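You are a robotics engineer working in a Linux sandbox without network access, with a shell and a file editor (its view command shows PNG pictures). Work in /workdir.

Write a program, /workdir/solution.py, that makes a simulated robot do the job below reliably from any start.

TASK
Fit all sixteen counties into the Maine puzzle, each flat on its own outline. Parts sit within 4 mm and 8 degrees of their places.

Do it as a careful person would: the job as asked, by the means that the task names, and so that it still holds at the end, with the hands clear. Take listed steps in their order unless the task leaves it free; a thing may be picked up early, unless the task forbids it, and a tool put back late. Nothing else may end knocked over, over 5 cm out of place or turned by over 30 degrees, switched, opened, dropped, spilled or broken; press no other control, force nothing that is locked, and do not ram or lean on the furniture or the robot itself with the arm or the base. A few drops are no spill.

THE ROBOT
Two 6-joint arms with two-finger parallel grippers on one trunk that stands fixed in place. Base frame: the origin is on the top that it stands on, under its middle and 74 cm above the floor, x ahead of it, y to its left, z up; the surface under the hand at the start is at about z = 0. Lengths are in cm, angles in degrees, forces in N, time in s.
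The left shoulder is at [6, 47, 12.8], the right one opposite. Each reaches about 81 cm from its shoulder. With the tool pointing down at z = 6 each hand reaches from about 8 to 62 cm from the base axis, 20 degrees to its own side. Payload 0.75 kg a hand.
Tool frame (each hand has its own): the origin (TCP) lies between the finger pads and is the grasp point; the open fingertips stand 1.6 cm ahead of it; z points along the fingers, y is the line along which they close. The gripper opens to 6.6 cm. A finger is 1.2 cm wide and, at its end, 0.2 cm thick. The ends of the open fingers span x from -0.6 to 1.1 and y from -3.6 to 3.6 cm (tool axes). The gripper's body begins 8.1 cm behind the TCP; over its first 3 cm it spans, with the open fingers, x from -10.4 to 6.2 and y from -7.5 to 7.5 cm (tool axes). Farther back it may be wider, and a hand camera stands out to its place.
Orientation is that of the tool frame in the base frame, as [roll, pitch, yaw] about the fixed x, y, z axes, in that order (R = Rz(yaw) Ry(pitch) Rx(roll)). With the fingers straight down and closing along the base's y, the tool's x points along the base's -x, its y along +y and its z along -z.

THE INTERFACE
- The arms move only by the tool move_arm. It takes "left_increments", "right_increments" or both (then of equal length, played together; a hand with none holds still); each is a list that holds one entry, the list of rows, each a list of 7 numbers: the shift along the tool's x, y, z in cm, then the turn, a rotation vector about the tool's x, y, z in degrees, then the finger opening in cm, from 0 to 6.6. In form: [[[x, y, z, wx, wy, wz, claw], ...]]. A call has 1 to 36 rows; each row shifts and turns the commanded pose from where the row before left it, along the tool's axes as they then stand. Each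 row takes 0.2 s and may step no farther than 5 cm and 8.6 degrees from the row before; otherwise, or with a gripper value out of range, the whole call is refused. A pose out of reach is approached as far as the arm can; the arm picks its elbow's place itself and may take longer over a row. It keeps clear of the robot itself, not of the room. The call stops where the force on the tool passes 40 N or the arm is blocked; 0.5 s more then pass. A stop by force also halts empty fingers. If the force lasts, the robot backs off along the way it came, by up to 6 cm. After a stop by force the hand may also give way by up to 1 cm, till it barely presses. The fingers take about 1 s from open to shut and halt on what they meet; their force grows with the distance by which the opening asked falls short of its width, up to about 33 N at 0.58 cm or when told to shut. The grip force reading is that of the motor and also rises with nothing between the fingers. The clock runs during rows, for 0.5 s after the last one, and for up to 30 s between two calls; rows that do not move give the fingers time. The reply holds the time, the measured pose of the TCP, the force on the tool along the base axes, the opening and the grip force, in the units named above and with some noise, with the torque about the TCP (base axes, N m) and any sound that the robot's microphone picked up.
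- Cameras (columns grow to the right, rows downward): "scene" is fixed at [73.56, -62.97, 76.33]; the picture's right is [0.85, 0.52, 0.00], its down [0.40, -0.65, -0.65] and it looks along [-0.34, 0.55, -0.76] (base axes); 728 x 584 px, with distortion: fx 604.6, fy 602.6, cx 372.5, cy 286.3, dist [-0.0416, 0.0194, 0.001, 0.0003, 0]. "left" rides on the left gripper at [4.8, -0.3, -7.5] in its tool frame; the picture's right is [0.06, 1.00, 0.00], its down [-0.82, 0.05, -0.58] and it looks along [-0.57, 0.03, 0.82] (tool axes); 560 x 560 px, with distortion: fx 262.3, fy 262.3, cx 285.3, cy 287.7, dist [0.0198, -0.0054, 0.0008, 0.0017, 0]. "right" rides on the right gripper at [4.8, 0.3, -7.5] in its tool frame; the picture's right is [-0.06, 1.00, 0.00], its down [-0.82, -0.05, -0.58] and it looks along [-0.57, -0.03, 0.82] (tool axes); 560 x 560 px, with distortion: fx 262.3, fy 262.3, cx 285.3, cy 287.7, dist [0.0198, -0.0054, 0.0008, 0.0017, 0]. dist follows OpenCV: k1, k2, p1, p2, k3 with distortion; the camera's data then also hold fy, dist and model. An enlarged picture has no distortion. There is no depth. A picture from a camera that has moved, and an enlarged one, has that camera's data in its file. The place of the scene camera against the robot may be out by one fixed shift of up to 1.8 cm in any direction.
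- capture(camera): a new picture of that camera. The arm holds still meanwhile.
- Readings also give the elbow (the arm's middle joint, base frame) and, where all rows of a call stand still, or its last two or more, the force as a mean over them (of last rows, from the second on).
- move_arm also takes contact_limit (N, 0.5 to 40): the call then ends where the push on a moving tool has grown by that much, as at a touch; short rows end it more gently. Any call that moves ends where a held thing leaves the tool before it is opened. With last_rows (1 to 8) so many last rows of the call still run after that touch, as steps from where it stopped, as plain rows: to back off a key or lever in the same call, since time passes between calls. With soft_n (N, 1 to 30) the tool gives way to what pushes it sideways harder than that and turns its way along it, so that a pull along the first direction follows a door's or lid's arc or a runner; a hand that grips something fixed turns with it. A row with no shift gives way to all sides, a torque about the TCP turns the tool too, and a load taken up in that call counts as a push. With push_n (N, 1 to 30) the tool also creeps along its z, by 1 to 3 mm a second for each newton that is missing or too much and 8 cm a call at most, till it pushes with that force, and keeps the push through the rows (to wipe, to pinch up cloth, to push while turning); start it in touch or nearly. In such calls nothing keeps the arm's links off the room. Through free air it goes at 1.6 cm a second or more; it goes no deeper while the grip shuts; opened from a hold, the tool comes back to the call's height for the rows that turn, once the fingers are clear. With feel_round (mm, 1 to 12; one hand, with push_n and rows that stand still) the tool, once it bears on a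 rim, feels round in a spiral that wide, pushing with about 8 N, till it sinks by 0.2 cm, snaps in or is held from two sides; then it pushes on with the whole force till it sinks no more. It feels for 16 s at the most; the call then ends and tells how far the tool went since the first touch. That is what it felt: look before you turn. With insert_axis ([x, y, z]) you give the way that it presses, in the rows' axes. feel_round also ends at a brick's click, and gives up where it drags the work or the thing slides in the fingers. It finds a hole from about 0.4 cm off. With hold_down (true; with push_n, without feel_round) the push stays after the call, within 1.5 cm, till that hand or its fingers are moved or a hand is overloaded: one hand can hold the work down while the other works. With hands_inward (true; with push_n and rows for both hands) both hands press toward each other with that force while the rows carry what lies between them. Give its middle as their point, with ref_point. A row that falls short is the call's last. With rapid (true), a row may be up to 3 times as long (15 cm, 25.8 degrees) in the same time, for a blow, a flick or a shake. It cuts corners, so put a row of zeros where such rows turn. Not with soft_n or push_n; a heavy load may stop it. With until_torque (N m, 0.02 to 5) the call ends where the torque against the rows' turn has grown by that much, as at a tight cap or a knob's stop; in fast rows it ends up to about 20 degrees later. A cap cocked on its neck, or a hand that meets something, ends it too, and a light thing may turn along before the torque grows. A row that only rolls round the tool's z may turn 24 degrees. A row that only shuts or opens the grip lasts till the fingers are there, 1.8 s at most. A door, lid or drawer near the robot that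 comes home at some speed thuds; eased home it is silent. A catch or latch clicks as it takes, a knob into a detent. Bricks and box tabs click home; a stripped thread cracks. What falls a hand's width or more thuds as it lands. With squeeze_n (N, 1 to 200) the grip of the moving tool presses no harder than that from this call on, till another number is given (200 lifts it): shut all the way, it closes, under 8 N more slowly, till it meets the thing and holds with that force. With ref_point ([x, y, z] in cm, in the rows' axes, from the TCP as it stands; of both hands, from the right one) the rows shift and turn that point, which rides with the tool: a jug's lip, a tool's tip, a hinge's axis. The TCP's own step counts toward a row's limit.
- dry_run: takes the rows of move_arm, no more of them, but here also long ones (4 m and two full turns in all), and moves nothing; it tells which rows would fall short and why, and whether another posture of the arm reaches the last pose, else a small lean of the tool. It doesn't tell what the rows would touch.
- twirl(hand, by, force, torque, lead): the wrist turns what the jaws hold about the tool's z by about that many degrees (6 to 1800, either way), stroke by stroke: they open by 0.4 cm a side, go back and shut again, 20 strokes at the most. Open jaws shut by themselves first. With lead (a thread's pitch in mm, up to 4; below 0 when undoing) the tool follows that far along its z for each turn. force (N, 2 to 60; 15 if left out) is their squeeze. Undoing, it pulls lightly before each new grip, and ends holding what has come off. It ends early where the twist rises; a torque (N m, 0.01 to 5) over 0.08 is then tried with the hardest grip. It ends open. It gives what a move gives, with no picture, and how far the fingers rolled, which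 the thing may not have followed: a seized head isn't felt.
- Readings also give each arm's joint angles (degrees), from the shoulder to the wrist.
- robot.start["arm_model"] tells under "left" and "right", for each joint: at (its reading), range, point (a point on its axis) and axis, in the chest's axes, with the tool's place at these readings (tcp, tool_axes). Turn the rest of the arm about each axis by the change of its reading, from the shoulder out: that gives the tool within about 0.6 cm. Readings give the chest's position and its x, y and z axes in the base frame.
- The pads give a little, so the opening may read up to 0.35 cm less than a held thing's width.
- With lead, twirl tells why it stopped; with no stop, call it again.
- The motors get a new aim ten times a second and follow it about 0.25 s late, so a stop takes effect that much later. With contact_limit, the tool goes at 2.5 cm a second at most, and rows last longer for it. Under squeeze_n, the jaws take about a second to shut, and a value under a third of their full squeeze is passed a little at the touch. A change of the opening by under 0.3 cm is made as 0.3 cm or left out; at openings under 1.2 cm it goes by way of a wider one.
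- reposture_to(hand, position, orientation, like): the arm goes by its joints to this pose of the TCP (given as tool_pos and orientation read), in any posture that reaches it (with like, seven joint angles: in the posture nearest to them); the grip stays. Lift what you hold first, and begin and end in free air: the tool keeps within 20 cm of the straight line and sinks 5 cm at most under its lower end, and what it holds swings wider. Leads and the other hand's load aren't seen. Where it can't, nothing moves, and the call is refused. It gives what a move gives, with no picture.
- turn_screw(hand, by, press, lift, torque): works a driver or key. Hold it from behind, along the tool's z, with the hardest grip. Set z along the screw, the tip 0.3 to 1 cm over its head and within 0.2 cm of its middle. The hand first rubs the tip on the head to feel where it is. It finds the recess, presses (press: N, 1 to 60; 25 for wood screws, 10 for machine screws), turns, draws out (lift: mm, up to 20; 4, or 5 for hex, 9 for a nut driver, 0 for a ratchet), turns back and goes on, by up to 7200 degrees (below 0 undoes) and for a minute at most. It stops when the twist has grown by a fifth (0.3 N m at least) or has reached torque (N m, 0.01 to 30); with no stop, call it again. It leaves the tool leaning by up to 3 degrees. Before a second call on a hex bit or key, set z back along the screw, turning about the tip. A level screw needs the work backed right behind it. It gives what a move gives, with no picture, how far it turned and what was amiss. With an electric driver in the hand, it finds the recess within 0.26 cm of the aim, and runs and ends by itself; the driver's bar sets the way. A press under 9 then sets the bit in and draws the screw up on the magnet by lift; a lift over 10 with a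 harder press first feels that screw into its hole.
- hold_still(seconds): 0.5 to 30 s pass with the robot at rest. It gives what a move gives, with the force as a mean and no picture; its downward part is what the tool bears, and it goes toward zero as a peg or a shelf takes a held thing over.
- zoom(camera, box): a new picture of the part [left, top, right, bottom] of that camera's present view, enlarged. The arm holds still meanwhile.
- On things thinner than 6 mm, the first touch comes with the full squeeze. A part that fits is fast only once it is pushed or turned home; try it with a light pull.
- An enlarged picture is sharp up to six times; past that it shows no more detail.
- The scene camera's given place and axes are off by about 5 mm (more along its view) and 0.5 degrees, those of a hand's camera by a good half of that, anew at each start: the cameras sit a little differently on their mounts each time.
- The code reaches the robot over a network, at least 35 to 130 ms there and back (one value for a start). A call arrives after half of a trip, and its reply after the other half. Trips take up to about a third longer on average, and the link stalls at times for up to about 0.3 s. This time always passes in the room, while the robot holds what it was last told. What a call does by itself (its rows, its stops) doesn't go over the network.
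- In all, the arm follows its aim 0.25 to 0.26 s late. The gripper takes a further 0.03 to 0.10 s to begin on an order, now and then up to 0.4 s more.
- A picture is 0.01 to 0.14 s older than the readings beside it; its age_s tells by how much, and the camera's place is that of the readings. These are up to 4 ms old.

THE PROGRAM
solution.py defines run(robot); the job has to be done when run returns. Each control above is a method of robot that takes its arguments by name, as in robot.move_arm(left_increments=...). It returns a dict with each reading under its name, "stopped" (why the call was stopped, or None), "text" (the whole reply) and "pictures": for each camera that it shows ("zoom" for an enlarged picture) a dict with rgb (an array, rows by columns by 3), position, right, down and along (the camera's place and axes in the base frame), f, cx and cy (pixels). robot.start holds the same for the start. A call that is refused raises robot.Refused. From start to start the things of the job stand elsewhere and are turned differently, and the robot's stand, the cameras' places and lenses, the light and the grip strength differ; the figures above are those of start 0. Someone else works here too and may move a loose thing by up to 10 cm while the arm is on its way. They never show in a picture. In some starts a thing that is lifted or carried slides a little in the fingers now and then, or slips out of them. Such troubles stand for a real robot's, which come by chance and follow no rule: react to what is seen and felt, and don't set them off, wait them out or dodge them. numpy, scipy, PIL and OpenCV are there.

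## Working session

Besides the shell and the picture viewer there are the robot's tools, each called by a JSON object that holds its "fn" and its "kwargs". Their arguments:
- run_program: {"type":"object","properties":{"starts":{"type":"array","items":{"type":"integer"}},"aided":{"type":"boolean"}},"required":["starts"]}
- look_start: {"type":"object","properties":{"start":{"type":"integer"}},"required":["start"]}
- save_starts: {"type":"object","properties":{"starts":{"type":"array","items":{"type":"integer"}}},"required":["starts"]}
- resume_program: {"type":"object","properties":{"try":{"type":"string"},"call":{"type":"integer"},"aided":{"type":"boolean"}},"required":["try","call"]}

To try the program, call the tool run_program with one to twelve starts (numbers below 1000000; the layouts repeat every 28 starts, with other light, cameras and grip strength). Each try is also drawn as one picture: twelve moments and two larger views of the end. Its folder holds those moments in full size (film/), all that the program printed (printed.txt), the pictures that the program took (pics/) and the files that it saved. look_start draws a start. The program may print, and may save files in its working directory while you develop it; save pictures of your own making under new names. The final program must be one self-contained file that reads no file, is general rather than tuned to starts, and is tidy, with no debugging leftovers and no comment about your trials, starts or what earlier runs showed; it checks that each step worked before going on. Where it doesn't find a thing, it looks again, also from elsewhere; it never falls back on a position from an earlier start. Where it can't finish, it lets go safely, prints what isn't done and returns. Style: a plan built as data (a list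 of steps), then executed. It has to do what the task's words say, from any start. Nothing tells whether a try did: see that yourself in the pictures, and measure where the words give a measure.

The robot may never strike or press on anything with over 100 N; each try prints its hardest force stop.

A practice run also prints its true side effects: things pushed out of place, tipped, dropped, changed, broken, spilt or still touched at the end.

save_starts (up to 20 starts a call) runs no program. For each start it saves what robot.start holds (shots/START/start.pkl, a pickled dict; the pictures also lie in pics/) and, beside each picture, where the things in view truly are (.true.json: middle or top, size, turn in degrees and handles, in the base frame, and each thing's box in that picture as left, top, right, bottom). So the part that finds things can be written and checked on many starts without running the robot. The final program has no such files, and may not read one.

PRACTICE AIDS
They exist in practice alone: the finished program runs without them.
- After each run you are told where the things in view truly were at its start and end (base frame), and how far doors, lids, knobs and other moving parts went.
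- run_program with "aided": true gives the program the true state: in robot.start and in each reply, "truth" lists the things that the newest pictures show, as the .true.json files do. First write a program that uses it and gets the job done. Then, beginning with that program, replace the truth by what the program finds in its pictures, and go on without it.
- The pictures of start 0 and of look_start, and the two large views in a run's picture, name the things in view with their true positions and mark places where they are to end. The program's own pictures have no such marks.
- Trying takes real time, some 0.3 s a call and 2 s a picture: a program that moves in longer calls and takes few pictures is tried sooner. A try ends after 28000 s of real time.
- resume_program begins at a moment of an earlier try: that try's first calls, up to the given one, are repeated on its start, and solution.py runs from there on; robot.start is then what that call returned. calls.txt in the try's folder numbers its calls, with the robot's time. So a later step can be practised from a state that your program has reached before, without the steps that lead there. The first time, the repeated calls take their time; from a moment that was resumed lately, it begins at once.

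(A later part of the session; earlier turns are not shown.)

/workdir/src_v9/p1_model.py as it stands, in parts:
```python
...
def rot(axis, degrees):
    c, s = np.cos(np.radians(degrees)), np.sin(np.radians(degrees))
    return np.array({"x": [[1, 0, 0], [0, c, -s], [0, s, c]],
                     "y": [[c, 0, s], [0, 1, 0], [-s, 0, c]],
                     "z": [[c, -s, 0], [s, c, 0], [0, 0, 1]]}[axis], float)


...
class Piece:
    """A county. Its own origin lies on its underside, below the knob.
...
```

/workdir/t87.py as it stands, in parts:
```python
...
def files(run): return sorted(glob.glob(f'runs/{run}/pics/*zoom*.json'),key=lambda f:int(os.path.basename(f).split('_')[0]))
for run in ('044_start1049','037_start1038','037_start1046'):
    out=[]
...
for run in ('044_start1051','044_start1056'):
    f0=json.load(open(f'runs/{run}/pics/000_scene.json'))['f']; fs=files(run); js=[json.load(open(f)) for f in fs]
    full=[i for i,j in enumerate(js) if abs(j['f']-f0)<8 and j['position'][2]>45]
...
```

View /workdir/view/a.png

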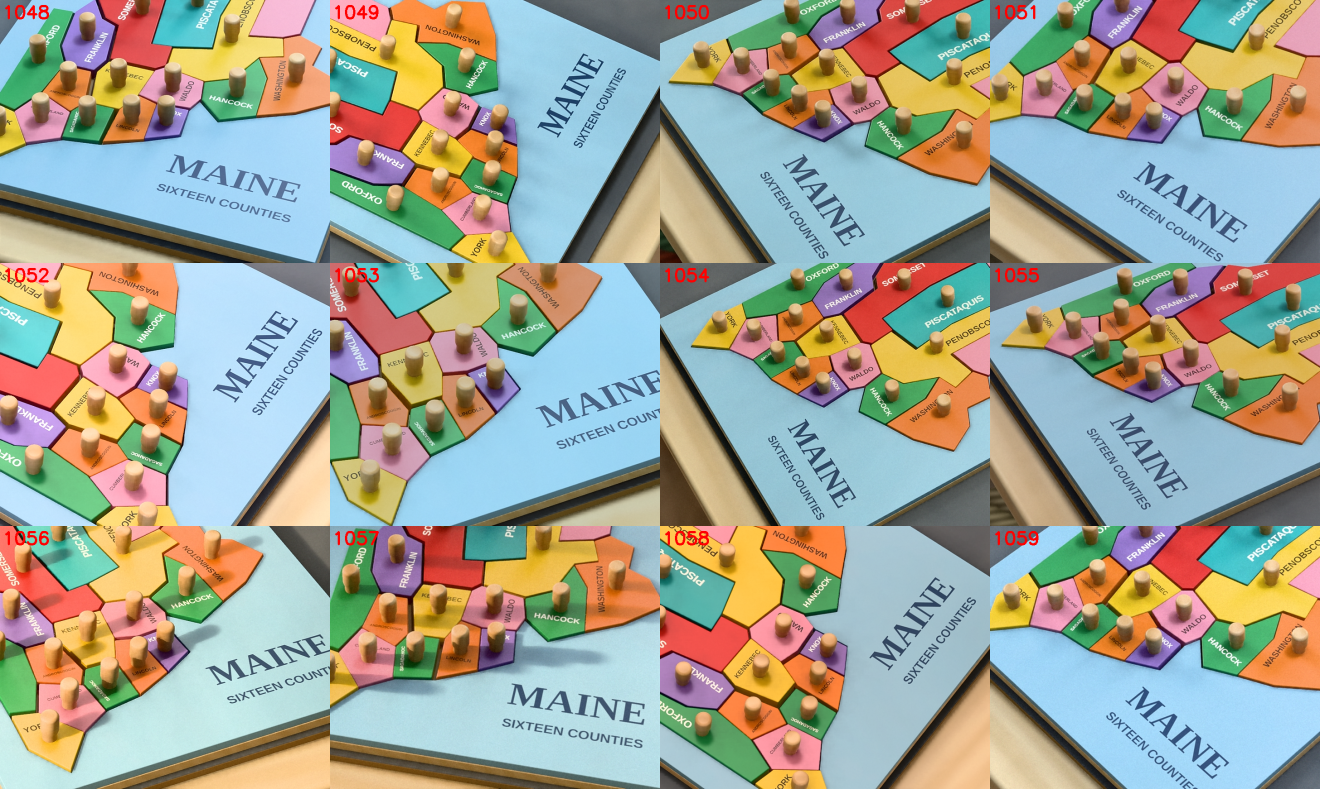

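```bash
cd /workdir && sed -i "s|f0=json.load(open(f'runs/{run}/pics/000_scene.json'))\['f'\]; fs=files(run); js=\[json.load(open(f)) for f in fs\]|fs=files(run); js=[json.load(open(f)) for f in fs]; f0=js[0]['f']|; s|for run in ('044_start1049','037_start1038','037_start1046'):|for run in ():|" t87.py && python t87.py; cat > t88.py <<'EOF'
from lib import *
ORD='Aroostook Somerset Piscataquis Penobscot Washington Oxford Franklin Hancock Kennebec Waldo Cumberland York Androscoggin Lincoln Sagadahoc'.split()
M=np.array([(lambda p:p.home[:2,3]+(p.outline.max(0)+p.outline.min(0))/2)(Piece(n)) for n in ORD])
D='''1048 90 34.5 2.0 25.9 2.5 31.8 -2.6 30.7 0.8 32.7 4.3 35.9 9.5 39.5 -7.1 35.9 -5.0 38.1 5.8 40.5 -1.4 39.4 2.1 45.1 -4.8 47.3 -6.5 41.8 -4.3 43.4 0.7 44.4 -2.0
1049 90 48.5 10.9 39.8 11.4 45.8 6.3 44.6 9.7 46.5 13.2 49.9 18.4 53.5 1.9 49.8 3.9 52.0 14.7 54.3 7.4 53.3 10.9 59.0 4.0 61.2 2.4 55.7 4.6 57.4 9.4 58.3 6.9
1050 90 49.5 7.0 40.9 7.5 46.9 2.3 45.6 5.8 47.6 9.3 50.8 14.5 54.5 -2.0 50.9 0.0 53.1 10.8 55.4 3.5 54.5 7.1 60.1 0.2 62.3 -1.5 56.7 0.8 58.4 5.6 59.4 3.2
1051 90 44.5 2.0 35.9 2.5 41.8 -2.6 40.7 0.8 42.7 4.3 45.9 9.5 49.6 -7.0 45.9 -5.0 48.1 5.8 50.4 -1.5 49.5 2.1 55.1 -4.8 57.3 -6.5 51.8 -4.3 53.4 0.7 54.4 -1.9
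1052 91 49.1 1.5 40.5 1.9 46.4 -3.2 45.2 0.3 47.2 3.8 50.4 9.1 54.1 -7.5 50.6 -5.6 52.6 5.4 55.1 -1.9 54.0 1.7 59.7 -5.3 62.0 -6.8 56.4 -4.7 58.0 0.2 59.1 -2.4
1053 90 49.5 7.0 40.9 7.5 46.9 2.3 45.7 5.8 47.6 9.2 50.8 14.5 54.5 -2.0 50.9 0.0 53.0 10.8 55.3 3.5 54.4 7.1 60.1 0.2 62.2 -1.5 56.8 0.7 58.5 5.5 59.5 3.1
1054 90 49.5 7.0 40.9 7.5 46.8 2.3 45.6 5.8 47.7 9.2 50.8 14.5 54.5 -2.0 51.0 -0.1 53.1 10.8 55.4 3.5 54.5 7.0 60.0 0.3 62.2 -1.5 56.7 0.8 58.4 5.6 59.5 3.2
1055 91 49.9 7.6 41.3 7.9 47.3 2.9 46.1 6.3 48.0 9.7 51.2 15.1 55.1 -1.4 51.4 0.5 53.5 11.4 55.8 4.2 54.8 7.8 60.6 0.9 62.8 -0.8 57.2 1.4 58.8 6.4 59.9 3.8
1056 91 49.9 -3.6 41.3 -3.3 47.4 -8.4 46.0 -4.9 47.8 -1.4 51.0 3.9 55.0 -12.5 51.5 -10.6 53.4 0.3 55.8 -7.0 54.8 -3.4 60.7 -10.2 62.8 -11.8 57.3 -9.7 58.9 -4.8 59.9 -7.3
1057 91 48.9 6.5 40.3 6.8 46.3 1.8 45.0 5.2 47.0 8.7 50.2 13.9 53.9 -2.5 50.4 -0.6 52.5 10.3 54.9 3.0 53.9 6.6 59.6 -0.3 61.8 -1.9 56.3 0.2 57.8 5.2 59.0 2.6
1058 92 46.7 7.9 38.1 8.1 44.2 3.1 42.9 6.6 44.7 10.1 47.8 15.4 51.9 -1.0 48.3 0.9 50.1 11.8 52.6 4.6 51.6 8.1 57.4 1.4 59.7 -0.2 54.1 1.8 55.7 6.7 56.8 4.2
1059 92 43.5 2.6 34.8 2.7 40.9 -2.2 39.6 1.2 41.4 4.7 44.5 10.1 48.7 -6.3 45.2 -4.4 46.9 6.5 49.4 -0.7 48.3 2.8 54.2 -3.8 56.5 -5.5 50.9 -3.4 52.4 1.5 53.6 -0.9'''
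for l in D.split('\n'):
    a=np.array(l.split(),float); v=a[2:].reshape(-1,2); e=np.linalg.norm(v[1:]-v[0]-M@rot('z',a[1])[:2,:2].T,axis=1)*10
    print(int(a[0]),'max mm',e.max().round(1),ORD[e.argmax()],'mean',e.mean().round(1))
EOF
python t88.py
```

```text
044_start1051 [0, 41, 169]
044_start1056 [0, 41, 62, 133]
1048 max mm 2.4 Kennebec mean 1.5
1049 max mm 2.0 Somerset mean 1.4
1050 max mm 2.2 York mean 1.1
1051 max mm 2.2 York mean 1.4
1052 max mm 2.4 Cumberland mean 1.7
1053 max mm 2.2 Androscoggin mean 1.2
1054 max mm 1.6 Piscataquis mean 1.1
1055 max mm 2.1 York mean 1.2
1056 max mm 2.4 Cumberland mean 1.2
1057 max mm 3.1 Androscoggin mean 1.5
1058 max mm 2.2 Sagadahoc mean 1.2
1059 max mm 2.1 Somerset mean 1.1
```

View /workdir/view/a.png

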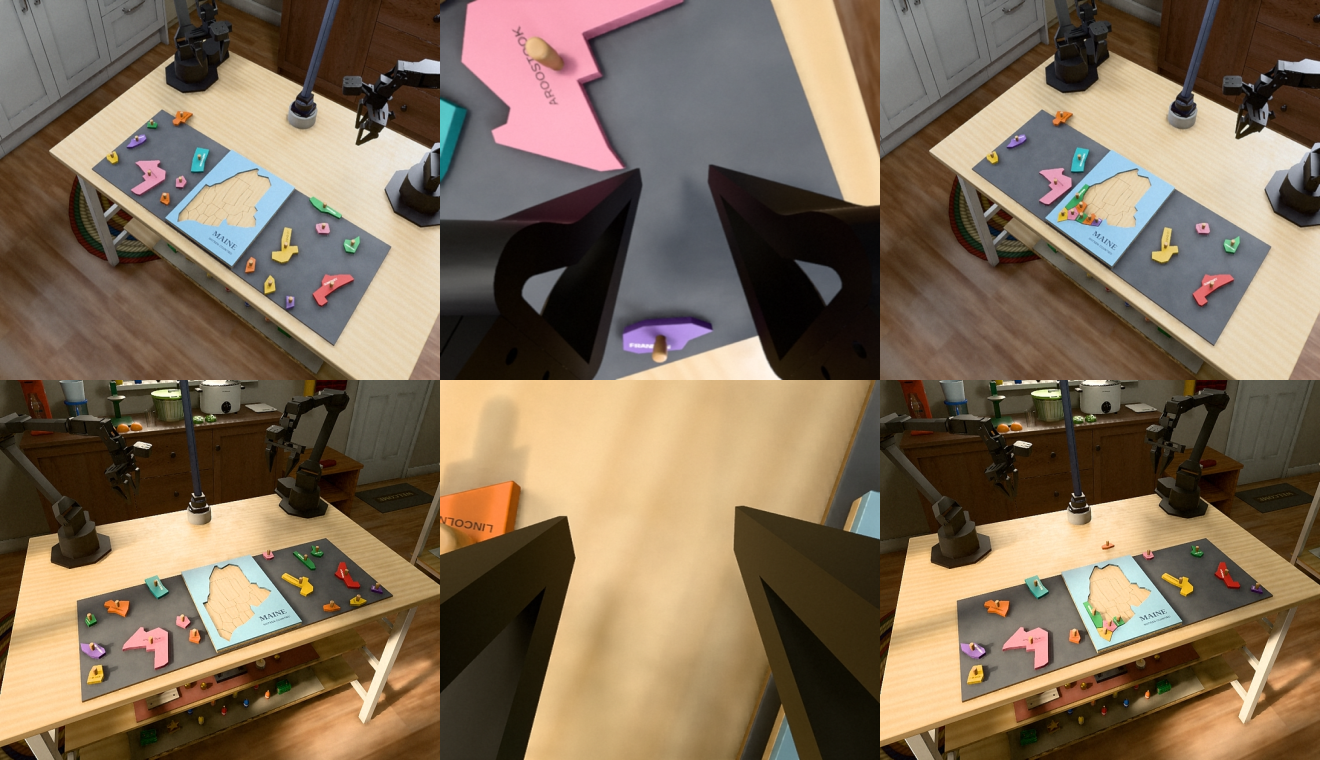

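{"fn": "run_program", "kwargs": {"starts": [1060,1061,1062,1063,1064,1065,1066,1067,1068,1069,1070,1071]}}

```text
start 1060: the program ran to its end; ended at 867 s after 709 calls; force stops 0; side effects: none; picture: runs/045_start1060/film.png
truly, at the start (base frame, cm): puzzle frame middle [33.7, 2.2, 1.3], turned 89.0 degrees; aroostook piece middle [41.5, -27.0, 1.9], turned 75.0 degrees; somerset piece middle [38.3, 44.5, 1.9], turned 5.0 degrees; piscataquis piece middle [27.0, -23.5, 1.9], turned 168.0 degrees; penobscot piece middle [35.6, 23.1, 1.9], turned 113.0 degrees; washington piece middle [9.1, -25.8, 1.3], turned -33.0 degrees; oxford piece middle [14.6, 27.5, 1.6], turned -152.0 degrees; franklin piece middle [35.7, -37.9, 1.9], turned 63.0 degrees; hancock piece middle [23.4, 34.8, 1.9], turned 158.0 degrees; kennebec piece middle [45.6, -39.5, 1.9], turned -11.0 degrees; waldo piece middle [23.2, 19.1, 1.9], turned 105.0 degrees; cumberland piece middle [37.0, -15.6, 1.9], turned 91.0 degrees; york piece middle [50.9, 28.7, 1.9], turned -48.0 degrees; androscoggin piece middle [44.6, -15.3, 1.9], turned 121.0 degrees; lincoln piece middle [37.6, 34.1, 1.9], turned -48.0 degrees; sagadahoc piece middle [21.2, -37.9, 1.9], turned -59.0 degrees
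truly, at the end (base frame, cm): puzzle frame middle [33.7, 2.2, 1.3], turned 89.0 degrees; aroostook piece middle [25.1, 2.8, 2.6], turned 89.0 degrees; somerset piece middle [30.9, -2.4, 2.6], turned 88.0 degrees; piscataquis piece middle [29.8, 1.1, 2.6], turned 89.0 degrees; penobscot piece middle [31.7, 4.5, 2.6], turned 89.0 degrees; washington piece middle [35.1, 9.7, 2.6], turned 89.0 degrees; oxford piece middle [38.4, -6.9, 2.6], turned 89.0 degrees; franklin piece middle [35.0, -4.9, 2.6], turned 89.0 degrees; hancock piece middle [37.3, 5.9, 2.6], turned 88.0 degrees; kennebec piece middle [39.5, -1.3, 2.6], turned 89.0 degrees; waldo piece middle [38.6, 2.2, 2.6], turned 89.0 degrees; cumberland piece middle [44.2, -4.8, 2.6], turned 90.0 degrees; york piece middle [46.3, -6.5, 2.6], turned 89.0 degrees; androscoggin piece middle [40.9, -4.2, 2.6], turned 90.0 degrees; lincoln piece middle [42.6, 0.7, 2.6], turned 89.0 degrees; sagadahoc piece middle [43.6, -1.9, 2.6], turned 89.0 degrees
fit Washington: Washington is gone
All sixteen counties are in place.

start 1061: the program ran to its end; ended at 1036 s after 808 calls; force stops 0; side effects: none; picture: runs/045_start1061/film.png
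truly, at the start (base frame, cm): puzzle frame middle [50.1, 2.2, 1.3], turned 90.0 degrees; aroostook piece middle [58.5, -26.8, 1.9], turned 76.0 degrees; somerset piece middle [50.2, 45.4, 1.9], turned -13.0 degrees; piscataquis piece middle [41.1, -18.0, 1.9], turned -54.0 degrees; penobscot piece middle [51.7, 23.1, 1.9], turned 114.0 degrees; washington piece middle [41.1, -31.4, 1.9], turned 125.0 degrees; oxford piece middle [36.8, 32.7, 1.9], turned -167.0 degrees; franklin piece middle [52.9, -37.8, 1.9], turned 64.0 degrees; hancock piece middle [24.4, 27.7, 1.3], turned 2.0 degrees; kennebec piece middle [65.7, -37.9, 1.9], turned -159.0 degrees; waldo piece middle [19.7, 38.1, 1.3], turned 110.0 degrees; cumberland piece middle [53.7, -15.6, 1.9], turned 92.0 degrees; york piece middle [64.2, 35.9, 1.9], turned 145.0 degrees; androscoggin piece middle [65.4, -15.5, 1.9], turned 32.0 degrees; lincoln piece middle [65.6, 22.1, 1.9], turned 140.0 degrees; sagadahoc piece middle [38.8, -39.1, 1.9], turned -89.0 degrees
truly, at the end (base frame, cm): puzzle frame middle [50.2, 2.2, 1.3], turned 90.0 degrees; aroostook piece middle [41.5, 2.7, 2.6], turned 90.0 degrees; somerset piece middle [47.5, -2.5, 2.6], turned 90.0 degrees; piscataquis piece middle [46.2, 1.0, 2.6], turned 90.0 degrees; penobscot piece middle [48.2, 4.4, 2.6], turned 91.0 degrees; washington piece middle [51.4, 9.7, 2.6], turned 90.0 degrees; oxford piece middle [55.2, -6.8, 2.6], turned 90.0 degrees; franklin piece middle [51.5, -4.8, 2.6], turned 90.0 degrees; hancock piece middle [53.7, 6.1, 2.6], turned 90.0 degrees; kennebec piece middle [56.1, -1.2, 2.6], turned 91.0 degrees; waldo piece middle [55.0, 2.3, 2.6], turned 91.0 degrees; cumberland piece middle [60.8, -4.6, 2.6],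 turned 90.0 degrees; york piece middle [62.9, -6.3, 2.6], turned 90.0 degrees; androscoggin piece middle [57.4, -4.0, 2.6], turned 89.0 degrees; lincoln piece middle [59.1, 0.9, 2.6], turned 90.0 degrees; sagadahoc piece middle [60.1, -1.6, 2.6], turned 90.0 degrees
fit Aroostook: Aroostook is gone
All sixteen counties are in place.

start 1062: the program ran to its end; ended at 877 s after 737 calls; force stops 0; side effects: none; picture: runs/045_start1062/film.png
truly, at the start (base frame, cm): puzzle frame middle [39.8, 1.4, 1.3], turned 90.0 degrees; aroostook piece middle [48.1, -27.6, 1.9], turned 76.0 degrees; somerset piece middle [41.7, 42.3, 1.9], turned 11.0 degrees; piscataquis piece middle [27.4, -20.0, 1.9], turned -16.0 degrees; penobscot piece middle [38.8, 21.1, 1.9], turned -88.0 degrees; washington piece middle [25.9, -33.1, 1.9], turned -78.0 degrees; oxford piece middle [27.1, 24.7, 1.9], turned 172.0 degrees; franklin piece middle [35.4, -40.7, 1.9], turned -171.0 degrees; hancock piece middle [27.3, 36.9, 1.9], turned -134.0 degrees; kennebec piece middle [52.9, -35.5, 1.9], turned 56.0 degrees; waldo piece middle [14.6, 34.9, 1.3], turned -177.0 degrees; cumberland piece middle [36.1, -17.6, 1.9], turned -4.0 degrees; york piece middle [56.1, 33.2, 1.9], turned -128.0 degrees; androscoggin piece middle [49.1, -15.6, 1.9], turned 160.0 degrees; lincoln piece middle [47.4, 28.5, 1.9], turned 176.0 degrees; sagadahoc piece middle [35.2, -31.0, 1.9], turned 95.0 degrees
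truly, at the end (base frame, cm): puzzle frame middle [39.8, 1.4, 1.3], turned 90.0 degrees; aroostook piece middle [31.2, 1.9, 2.6], turned 90.0 degrees; somerset piece middle [37.1, -3.3, 2.6], turned 90.0 degrees; piscataquis piece middle [35.8, 0.2, 2.6], turned 90.0 degrees; penobscot piece middle [37.8, 3.6, 2.6], turned 90.0 degrees; washington piece middle [41.1, 8.9, 2.6], turned 90.0 degrees; oxford piece middle [44.8, -7.6, 2.6], turned 90.0 degrees; franklin piece middle [41.1, -5.6, 2.6], turned 90.0 degrees; hancock piece middle [43.3, 5.3, 2.6], turned 89.0 degrees; kennebec piece middle [45.5, -2.0, 2.6], turned 90.0 degrees; waldo piece middle [44.7, 1.5, 2.6], turned 90.0 degrees; cumberland piece middle [50.3, -5.4, 2.6], turned 90.0 degrees; york piece middle [52.5, -7.1, 2.6], turned 90.0 degrees; androscoggin piece middle [47.0, -4.9, 2.6], turned 89.0 degrees; lincoln piece middle [48.7, 0.0, 2.6], turned 88.0 degrees; sagadahoc piece middle [49.7, -2.6, 2.6], turned 90.0 degrees
All sixteen counties are in place.

start 1063: the program ran to its end; ended at 1022 s after 814 calls; force stops 0; side effects: none; picture: runs/045_start1063/film.png
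truly, at the start (base frame, cm): puzzle frame middle [49.5, 7.0, 1.3], turned 90.0 degrees; aroostook piece middle [57.8, -22.0, 1.9], turned 76.0 degrees; somerset piece middle [53.2, 46.4, 1.9], turned -17.0 degrees; piscataquis piece middle [30.8, -16.5, 1.8], turned 100.0 degrees; penobscot piece middle [51.1, 27.9, 1.9], turned 114.0 degrees; washington piece middle [40.4, -28.5, 1.9], turned 1.0 degrees; oxford piece middle [42.0, 36.4, 1.9], turned 93.0 degrees; franklin piece middle [52.0, -34.6, 1.9], turned -11.0 degrees; hancock piece middle [31.4, 44.4, 1.7], turned -176.0 degrees; kennebec piece middle [62.6, -29.9, 1.9], turned 55.0 degrees; waldo piece middle [29.0, 33.2, 1.3], turned 92.0 degrees; cumberland piece middle [62.5, -10.4, 1.9], turned 4.0 degrees; york piece middle [64.3, 32.9, 1.9], turned 83.0 degrees; androscoggin piece middle [46.4, -10.0, 1.9], turned 4.0 degrees; lincoln piece middle [62.0, 24.3, 1.9], turned 110.0 degrees; sagadahoc piece middle [66.2, -35.6, 1.9], turned 98.0 degrees
truly, at the end (base frame, cm): puzzle frame middle [49.5, 7.0, 1.3], turned 90.0 degrees; aroostook piece middle [40.9, 7.4, 2.6], turned 90.0 degrees; somerset piece middle [46.8, 2.3, 2.6], turned 90.0 degrees; piscataquis piece middle [45.6, 5.7, 2.6], turned 90.0 degrees; penobscot piece middle [47.5, 9.2, 2.6], turned 90.0 degrees; washington piece middle [50.9, 14.5, 2.6], turned 90.0 degrees; oxford piece middle [54.5, -2.1, 2.6], turned 90.0 degrees; franklin piece middle [50.9, -0.1, 2.6], turned 90.0 degrees; hancock piece middle [53.1, 10.8, 2.6], turned 90.0 degrees; kennebec piece middle [55.4, 3.5, 2.6], turned 90.0 degrees; waldo piece middle [54.4, 7.1, 2.6], turned 90.0 degrees; cumberland piece middle [60.1, 0.1, 2.6], turned 90.0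 degrees; york piece middle [62.3, -1.5, 2.6], turned 90.0 degrees; androscoggin piece middle [56.8, 0.7, 2.6], turned 90.0 degrees; lincoln piece middle [58.4, 5.7, 2.6], turned 90.0 degrees; sagadahoc piece middle [59.5, 3.1, 2.6], turned 90.0 degrees
fit Aroostook: the piece slipped out
All sixteen counties are in place.

start 1064: the program ran to its end; ended at 856 s after 706 calls; force stops 0; side effects: none; picture: runs/045_start1064/film.png
truly, at the start (base frame, cm): puzzle frame middle [43.4, 2.9, 1.3], turned 89.0 degrees; aroostook piece middle [51.1, -26.3, 1.9], turned 75.0 degrees; somerset piece middle [48.9, 43.9, 1.9], turned 161.0 degrees; piscataquis piece middle [35.5, -18.9, 1.9], turned 103.0 degrees; penobscot piece middle [46.6, 26.8, 1.9], turned 26.0 degrees; washington piece middle [33.6, -30.4, 1.9], turned 124.0 degrees; oxford piece middle [27.2, 35.8, 1.9], turned 178.0 degrees; franklin piece middle [45.2, -37.1, 1.9], turned 63.0 degrees; hancock piece middle [33.7, 38.7, 1.9], turned 87.0 degrees; kennebec piece middle [57.7, -40.2, 1.9], turned -172.0 degrees; waldo piece middle [32.9, 31.8, 1.9], turned 173.0 degrees; cumberland piece middle [46.6, -14.9, 1.9], turned 91.0 degrees; york piece middle [59.7, 24.6, 1.9], turned -41.0 degrees; androscoggin piece middle [54.2, -14.7, 1.9], turned 121.0 degrees; lincoln piece middle [60.1, 37.7, 1.9], turned -100.0 degrees; sagadahoc piece middle [36.0, -38.4, 1.9], turned 98.0 degrees
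truly, at the end (base frame, cm): puzzle frame middle [43.4, 2.9, 1.3], turned 89.0 degrees; aroostook piece middle [34.9, 3.6, 2.6], turned 89.0 degrees; somerset piece middle [40.7, -1.7, 2.6], turned 89.0 degrees; piscataquis piece middle [39.5, 1.8, 2.6], turned 89.0 degrees; penobscot piece middle [41.6, 5.3, 2.6], turned 89.0 degrees; washington piece middle [45.0, 10.4, 2.6], turned 89.0 degrees; oxford piece middle [48.3, -6.2, 2.6], turned 88.0 degrees; franklin piece middle [44.6, -4.2, 2.6], turned 89.0 degrees; hancock piece middle [47.1, 6.7, 2.6], turned 89.0 degrees; kennebec piece middle [49.2, -0.6, 2.6], turned 88.0 degrees; waldo piece middle [48.4, 2.9, 2.6], turned 89.0 degrees; cumberland piece middle [53.8, -4.1, 2.6], turned 88.0 degrees; york piece middle [56.0, -5.8, 2.6], turned 89.0 degrees; androscoggin piece middle [50.5, -3.4, 2.6], turned 89.0 degrees; lincoln piece middle [52.3, 1.4, 2.6], turned 87.0 degrees; sagadahoc piece middle [53.3, -1.2, 2.6], turned 89.0 degrees
All sixteen counties are in place.

start 1065: the program ran to its end; ended at 966 s after 823 calls; force stops 0; side effects: none; picture: runs/045_start1065/film.png
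truly, at the start (base frame, cm): puzzle frame middle [39.5, 7.0, 1.3], turned 90.0 degrees; aroostook piece middle [47.8, -22.0, 1.9], turned 76.0 degrees; somerset piece middle [45.0, 48.1, 1.9], turned -68.0 degrees; piscataquis piece middle [23.4, -17.4, 1.9], turned 89.0 degrees; penobscot piece middle [39.6, 27.0, 1.9], turned -81.0 degrees; washington piece middle [23.7, -29.6, 1.9], turned 26.0 degrees; oxford piece middle [24.9, 27.9, 1.9], turned 7.0 degrees; franklin piece middle [45.5, -35.2, 1.9], turned -11.0 degrees; hancock piece middle [29.0, 42.5, 1.9], turned 89.0 degrees; kennebec piece middle [52.2, -34.2, 1.9], turned 47.0 degrees; waldo piece middle [21.5, 39.2, 1.7], turned 89.0 degrees; cumberland piece middle [43.1, -10.8, 1.9], turned 92.0 degrees; york piece middle [41.6, 37.5, 1.9], turned 52.0 degrees; androscoggin piece middle [35.4, -10.0, 1.9], turned 23.0 degrees; lincoln piece middle [51.7, 27.2, 1.9], turned -67.0 degrees; sagadahoc piece middle [33.0, -34.5, 1.9], turned 99.0 degrees
truly, at the end (base frame, cm): puzzle frame middle [39.6, 7.0, 1.3], turned 90.0 degrees; aroostook piece middle [30.9, 7.4, 2.6], turned 90.0 degrees; somerset piece middle [36.9, 2.3, 2.6], turned 90.0 degrees; piscataquis piece middle [35.7, 5.7, 2.6], turned 90.0 degrees; penobscot piece middle [37.6, 9.2, 2.6], turned 90.0 degrees; washington piece middle [40.9, 14.5, 2.6], turned 90.0 degrees; oxford piece middle [44.5, -2.1, 2.6], turned 90.0 degrees; franklin piece middle [40.9, 0.0, 2.6], turned 90.0 degrees; hancock piece middle [43.1, 10.8, 2.6], turned 90.0 degrees; kennebec piece middle [45.4, 3.5, 2.6], turned 90.0 degrees; waldo piece middle [44.4, 7.1, 2.6], turned 90.0 degrees; cumberland piece middle [50.2, 0.1, 2.6], turned 90.0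 degrees; york piece middle [52.3, -1.5, 2.6], turned 90.0 degrees; androscoggin piece middle [46.8, 0.7, 2.6], turned 90.0 degrees; lincoln piece middle [48.5, 5.6, 2.6], turned 90.0 degrees; sagadahoc piece middle [49.5, 3.0, 2.6], turned 90.0 degrees
All sixteen counties are in place.

start 1066: the program ran to its end; ended at 1043 s after 823 calls; force stops 0; side effects: none; picture: runs/045_start1066/film.png
truly, at the start (base frame, cm): puzzle frame middle [49.5, 7.0, 1.3], turned 90.0 degrees; aroostook piece middle [57.8, -22.0, 1.9], turned 76.0 degrees; somerset piece middle [48.4, 46.8, 1.9], turned 41.0 degrees; piscataquis piece middle [36.8, -10.7, 1.9], turned 86.0 degrees; penobscot piece middle [51.1, 27.9, 1.9], turned 114.0 degrees; washington piece middle [31.4, -22.9, 1.7], turned 134.0 degrees; oxford piece middle [35.2, 33.4, 1.9], turned -66.0 degrees; franklin piece middle [52.1, -33.0, 1.9], turned 64.0 degrees; hancock piece middle [30.1, 42.9, 1.6], turned 124.0 degrees; kennebec piece middle [62.6, -29.9, 1.9], turned 55.0 degrees; waldo piece middle [33.8, 24.1, 1.9], turned -155.0 degrees; cumberland piece middle [53.1, -10.8, 1.9], turned 92.0 degrees; york piece middle [60.3, 35.0, 1.9], turned 53.0 degrees; androscoggin piece middle [60.7, -10.4, 1.9], turned 122.0 degrees; lincoln piece middle [64.7, 27.2, 1.9], turned 25.0 degrees; sagadahoc piece middle [34.8, -35.3, 1.9], turned 83.0 degrees
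truly, at the end (base frame, cm): puzzle frame middle [49.6, 7.1, 1.3], turned 90.0 degrees; aroostook piece middle [41.0, 7.5, 2.6], turned 90.0 degrees; somerset piece middle [46.9, 2.4, 2.6], turned 90.0 degrees; piscataquis piece middle [45.7, 5.8, 2.6], turned 90.0 degrees; penobscot piece middle [47.7, 9.3, 2.6], turned 90.0 degrees; washington piece middle [50.9, 14.6, 2.6], turned 91.0 degrees; oxford piece middle [54.6, -1.9, 2.6], turned 90.0 degrees; franklin piece middle [51.1, 0.3, 2.6], turned 90.0 degrees; hancock piece middle [53.2, 10.9, 2.6], turned 90.0 degrees; kennebec piece middle [55.6, 3.7, 2.6], turned 90.0 degrees; waldo piece middle [54.5, 7.2, 2.6], turned 90.0 degrees; cumberland piece middle [60.2, 0.3, 2.6], turned 90.0 degrees; york piece middle [62.4, -1.4, 2.6], turned 90.0 degrees; androscoggin piece middle [56.9, 0.8, 2.6], turned 90.0 degrees; lincoln piece middle [58.5, 5.8, 2.6], turned 89.0 degrees; sagadahoc piece middle [59.5, 3.3, 2.6], turned 90.0 degrees
fit Sagadahoc: Sagadahoc is gone
All sixteen counties are in place.

start 1067: the program ran to its end; ended at 978 s after 767 calls; force stops 0; side effects: none; picture: runs/045_start1067/film.png
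truly, at the start (base frame, cm): puzzle frame middle [44.5, 2.0, 1.3], turned 90.0 degrees; aroostook piece middle [52.8, -27.0, 1.9], turned 76.0 degrees; somerset piece middle [48.2, 44.0, 1.9], turned -93.0 degrees; piscataquis piece middle [14.6, -23.0, 1.3], turned -50.0 degrees; penobscot piece middle [43.6, 26.7, 1.9], turned 77.0 degrees; washington piece middle [37.8, -23.0, 1.9], turned -176.0 degrees; oxford piece middle [34.0, 40.0, 1.9], turned 116.0 degrees; franklin piece middle [47.1, -38.0, 1.9], turned 64.0 degrees; hancock piece middle [26.3, 26.2, 1.7], turned -84.0 degrees; kennebec piece middle [57.6, -34.9, 1.9], turned 55.0 degrees; waldo piece middle [16.5, 30.6, 1.3], turned -62.0 degrees; cumberland piece middle [48.1, -15.8, 1.9], turned 92.0 degrees; york piece middle [60.8, 30.5, 1.9], turned -128.0 degrees; androscoggin piece middle [57.5, -15.8, 1.9], turned -77.0 degrees; lincoln piece middle [57.0, 19.3, 1.9], turned 110.0 degrees; sagadahoc piece middle [38.0, -39.5, 1.9], turned 99.0 degrees
truly, at the end (base frame, cm): puzzle frame middle [44.5, 2.0, 1.3], turned 90.0 degrees; aroostook piece middle [36.0, 2.5, 2.6], turned 90.0 degrees; somerset piece middle [41.9, -2.6, 2.6], turned 90.0 degrees; piscataquis piece middle [40.7, 0.8, 2.6], turned 90.0 degrees; penobscot piece middle [42.6, 4.3, 2.6], turned 90.0 degrees; washington piece middle [45.9, 9.5, 2.6], turned 90.0 degrees; oxford piece middle [49.5, -7.0, 2.6], turned 90.0 degrees; franklin piece middle [45.9, -5.1, 2.6], turned 90.0 degrees; hancock piece middle [48.1, 5.8, 2.6], turned 90.0 degrees; kennebec piece middle [50.4, -1.5, 2.6], turned 90.0 degrees; waldo piece middle [49.5, 2.1, 2.6], turned 90.0 degrees; cumberland piece middle [55.2, -4.8, 2.6],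 turned 90.0 degrees; york piece middle [57.3, -6.5, 2.6], turned 90.0 degrees; androscoggin piece middle [51.8, -4.3, 2.6], turned 90.0 degrees; lincoln piece middle [53.5, 0.6, 2.6], turned 89.0 degrees; sagadahoc piece middle [54.5, -1.8, 2.6], turned 90.0 degrees
fit Hancock: Hancock is gone
All sixteen counties are in place.

start 1068: the program ran to its end; ended at 1226 s after 852 calls; force stops 0; side effects: none; picture: runs/045_start1068/film.png
truly, at the start (base frame, cm): puzzle frame middle [49.5, 7.0, 1.3], turned 90.0 degrees; aroostook piece middle [57.8, -22.0, 1.9], turned 76.0 degrees; somerset piece middle [53.4, 44.3, 1.9], turned 62.0 degrees; piscataquis piece middle [38.4, -15.4, 1.9], turned -127.0 degrees; penobscot piece middle [51.1, 27.9, 1.9], turned 114.0 degrees; washington piece middle [40.4, -26.6, 1.9], turned 125.0 degrees; oxford piece middle [42.0, 36.4, 1.9], turned 93.0 degrees; franklin piece middle [52.1, -33.0, 1.9], turned 64.0 degrees; hancock piece middle [36.3, 44.3, 1.9], turned -162.0 degrees; kennebec piece middle [62.2, -33.9, 1.9], turned -164.0 degrees; waldo piece middle [18.9, 42.1, 1.3], turned 39.0 degrees; cumberland piece middle [53.1, -10.8, 1.9], turned 92.0 degrees; york piece middle [64.6, 38.1, 1.9], turned 16.0 degrees; androscoggin piece middle [60.7, -10.4, 1.9], turned 122.0 degrees; lincoln piece middle [65.2, 26.4, 1.9], turned -165.0 degrees; sagadahoc piece middle [43.0, -34.5, 1.9], turned 99.0 degrees
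truly, at the end (base frame, cm): puzzle frame middle [49.5, 7.0, 1.3], turned 90.0 degrees; aroostook piece middle [40.9, 7.5, 2.6], turned 90.0 degrees; somerset piece middle [46.9, 2.4, 2.6], turned 90.0 degrees; piscataquis piece middle [45.7, 5.8, 2.6], turned 90.0 degrees; penobscot piece middle [47.6, 9.2, 2.6], turned 90.0 degrees; washington piece middle [50.8, 14.5, 2.6], turned 90.0 degrees; oxford piece middle [54.6, -2.0, 2.6], turned 90.0 degrees; franklin piece middle [51.0, 0.0, 2.6], turned 90.0 degrees; hancock piece middle [53.1, 10.8, 2.6], turned 91.0 degrees; kennebec piece middle [55.5, 3.5, 2.6], turned 89.0 degrees; waldo piece middle [54.5, 7.1, 2.6], turned 90.0 degrees; cumberland piece middle [60.1, 0.2, 2.6], turned 90.0 degrees; york piece middle [62.3, -1.5, 2.6], turned 90.0 degrees; androscoggin piece middle [56.8, 0.7, 2.6], turned 90.0 degrees; lincoln piece middle [58.4, 5.6, 2.6], turned 89.0 degrees; sagadahoc piece middle [59.5, 3.1, 2.6], turned 90.0 degrees
fit York: the piece slipped out
fit Cumberland: Cumberland is gone
All sixteen counties are in place.

start 1069: the program ran to its end; ended at 1052 s after 862 calls; force stops 0; side effects: none; picture: runs/045_start1069/film.png
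truly, at the start (base frame, cm): puzzle frame middle [49.4, -2.3, 1.3], turned 91.0 degrees; aroostook piece middle [58.3, -31.1, 1.9], turned 77.0 degrees; somerset piece middle [50.1, 38.9, 1.9], turned 101.0 degrees; piscataquis piece middle [34.5, -22.5, 1.9], turned 103.0 degrees; penobscot piece middle [49.0, 24.9, 1.9], turned -75.0 degrees; washington piece middle [39.2, -32.6, 1.9], turned -169.0 degrees; oxford piece middle [17.1, 33.7, 1.3], turned -161.0 degrees; franklin piece middle [52.9, -42.2, 1.9], turned 65.0 degrees; hancock piece middle [38.2, 33.0, 1.9], turned 90.0 degrees; kennebec piece middle [63.3, -42.6, 1.9], turned -15.0 degrees; waldo piece middle [36.6, 27.0, 1.9], turned 17.0 degrees; cumberland piece middle [44.6, -20.1, 1.9], turned -149.0 degrees; york piece middle [59.6, 26.0, 1.9], turned 54.0 degrees; androscoggin piece middle [66.3, -19.0, 1.9], turned -180.0 degrees; lincoln piece middle [61.3, 19.6, 1.9], turned 76.0 degrees; sagadahoc piece middle [39.1, -43.4, 1.9], turned 96.0 degrees
truly, at the end (base frame, cm): puzzle frame middle [49.4, -2.2, 1.3], turned 91.0 degrees; aroostook piece middle [40.8, -1.9, 2.6], turned 92.0 degrees; somerset piece middle [46.9, -6.9, 2.6], turned 91.0 degrees; piscataquis piece middle [45.6, -3.5, 2.6], turned 91.0 degrees; penobscot piece middle [47.4, 0.0, 2.6], turned 91.0 degrees; washington piece middle [50.6, 5.3, 2.6], turned 91.0 degrees; oxford piece middle [54.5, -11.2, 2.6], turned 91.0 degrees; franklin piece middle [51.0, -9.2, 2.6], turned 91.0 degrees; hancock piece middle [52.9, 1.6, 2.6], turned 92.0 degrees; kennebec piece middle [55.5, -5.6, 2.6], turned 91.0 degrees; waldo piece middle [54.4, -2.0, 2.6], turned 91.0 degrees; cumberland piece middle [60.2, -8.8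, 2.6], turned 91.0 degrees; york piece middle [62.4, -10.5, 2.6], turned 91.0 degrees; androscoggin piece middle [56.9, -8.3, 2.6], turned 91.0 degrees; lincoln piece middle [58.4, -3.4, 2.6], turned 90.0 degrees; sagadahoc piece middle [59.5, -5.9, 2.6], turned 91.0 degrees
All sixteen counties are in place.

start 1070: the program ran to its end; ended at 1113 s after 867 calls; force stops 0; side effects: none; picture: runs/045_start1070/film.png
truly, at the start (base frame, cm): puzzle frame middle [49.9, 7.9, 1.3], turned 90.0 degrees; aroostook piece middle [58.0, -21.3, 1.9], turned 76.0 degrees; somerset piece middle [53.8, 47.1, 1.9], turned -11.0 degrees; piscataquis piece middle [37.3, -20.1, 1.9], turned 91.0 degrees; penobscot piece middle [51.7, 28.8, 1.9], turned 113.0 degrees; washington piece middle [35.6, -28.1, 1.9], turned 88.0 degrees; oxford piece middle [42.7, 37.3, 1.9], turned 92.0 degrees; franklin piece middle [52.3, -32.2, 1.9], turned 64.0 degrees; hancock piece middle [42.2, 43.9, 1.9], turned -103.0 degrees; kennebec piece middle [62.7, -29.2, 1.9], turned 55.0 degrees; waldo piece middle [29.5, 46.0, 1.3], turned 28.0 degrees; cumberland piece middle [53.4, -10.0, 1.9], turned 92.0 degrees; york piece middle [63.2, 36.2, 1.9], turned -28.0 degrees; androscoggin piece middle [46.4, -21.8, 1.9], turned -137.0 degrees; lincoln piece middle [62.6, 25.0, 1.9], turned 110.0 degrees; sagadahoc piece middle [35.5, -34.9, 1.9], turned 167.0 degrees
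truly, at the end (base frame, cm): puzzle frame middle [50.0, 7.8, 1.3], turned 90.0 degrees; aroostook piece middle [41.4, 8.3, 2.6], turned 90.0 degrees; somerset piece middle [47.2, 3.1, 2.6], turned 89.0 degrees; piscataquis piece middle [46.1, 6.6, 2.6], turned 89.0 degrees; penobscot piece middle [48.0, 10.1, 2.6], turned 90.0 degrees; washington piece middle [51.4, 15.3, 2.6], turned 90.0 degrees; oxford piece middle [55.0, -1.3, 2.6], turned 90.0 degrees; franklin piece middle [51.3, 0.7, 2.6], turned 91.0 degrees; hancock piece middle [53.6, 11.6, 2.6], turned 90.0 degrees; kennebec piece middle [55.9, 4.3, 2.6], turned 89.0 degrees; waldo piece middle [54.9, 7.9, 2.6], turned 90.0 degrees; cumberland piece middle [60.6, 0.9, 2.6], turned 90.0 degrees; york piece middle [62.7, -0.8, 2.6], turned 90.0 degrees; androscoggin piece middle [57.2, 1.5, 2.6], turned 90.0 degrees; lincoln piece middle [58.9, 6.4, 2.6], turned 89.0 degrees; sagadahoc piece middle [59.9, 3.8, 2.6], turned 90.0 degrees
All sixteen counties are in place.

start 1071: the program ran to its end; ended at 948 s after 769 calls; force stops 0; side effects: none; picture: runs/045_start1071/film.png
truly, at the start (base frame, cm): puzzle frame middle [44.5, 2.0, 1.3], turned 90.0 degrees; aroostook piece middle [52.8, -27.0, 1.9], turned 76.0 degrees; somerset piece middle [48.4, 39.3, 1.9], turned 62.0 degrees; piscataquis piece middle [28.2, -20.6, 1.9], turned -117.0 degrees; penobscot piece middle [44.0, 22.6, 1.9], turned 100.0 degrees; washington piece middle [30.1, -31.9, 1.9], turned -92.0 degrees; oxford piece middle [37.0, 31.4, 1.9], turned 93.0 degrees; franklin piece middle [47.1, -38.0, 1.9], turned 64.0 degrees; hancock piece middle [26.3, 33.8, 1.7], turned -107.0 degrees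; kennebec piece middle [57.6, -34.9, 1.9], turned 55.0 degrees; waldo piece middle [17.8, 30.6, 1.3], turned -168.0 degrees; cumberland piece middle [40.8, -21.3, 1.9], turned 163.0 degrees; york piece middle [58.4, 24.3, 1.9], turned 94.0 degrees; androscoggin piece middle [55.7, -15.4, 1.9], turned 122.0 degrees; lincoln piece middle [59.3, 18.4, 1.9], turned -32.0 degrees; sagadahoc piece middle [39.9, -29.7, 1.9], turned 11.0 degrees
truly, at the end (base frame, cm): puzzle frame middle [44.7, 2.2, 1.3], turned 91.0 degrees; aroostook piece middle [36.1, 2.6, 2.6], turned 90.0 degrees; somerset piece middle [42.0, -2.5, 2.6], turned 90.0 degrees; piscataquis piece middle [40.8, 0.9, 2.6], turned 90.0 degrees; penobscot piece middle [42.7, 4.4, 2.6], turned 91.0 degrees; washington piece middle [46.0, 9.7, 2.6], turned 91.0 degrees; oxford piece middle [49.6, -6.9, 2.6], turned 91.0 degrees; franklin piece middle [46.2, -4.9, 2.6], turned 91.0 degrees; hancock piece middle [48.2, 6.0, 2.6], turned 91.0 degrees; kennebec piece middle [50.5, -1.3, 2.6], turned 91.0 degrees; waldo piece middle [49.6, 2.2, 2.6], turned 91.0 degrees; cumberland piece middle [55.3, -4.6, 2.6], turned 90.0 degrees; york piece middle [57.4, -6.3, 2.6], turned 90.0 degrees; androscoggin piece middle [52.0, -4.1, 2.6], turned 90.0 degrees; lincoln piece middle [53.6, 0.9, 2.6], turned 90.0 degrees; sagadahoc piece middle [54.7, -1.7, 2.6], turned 91.0 degrees
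All sixteen counties are in place.
```

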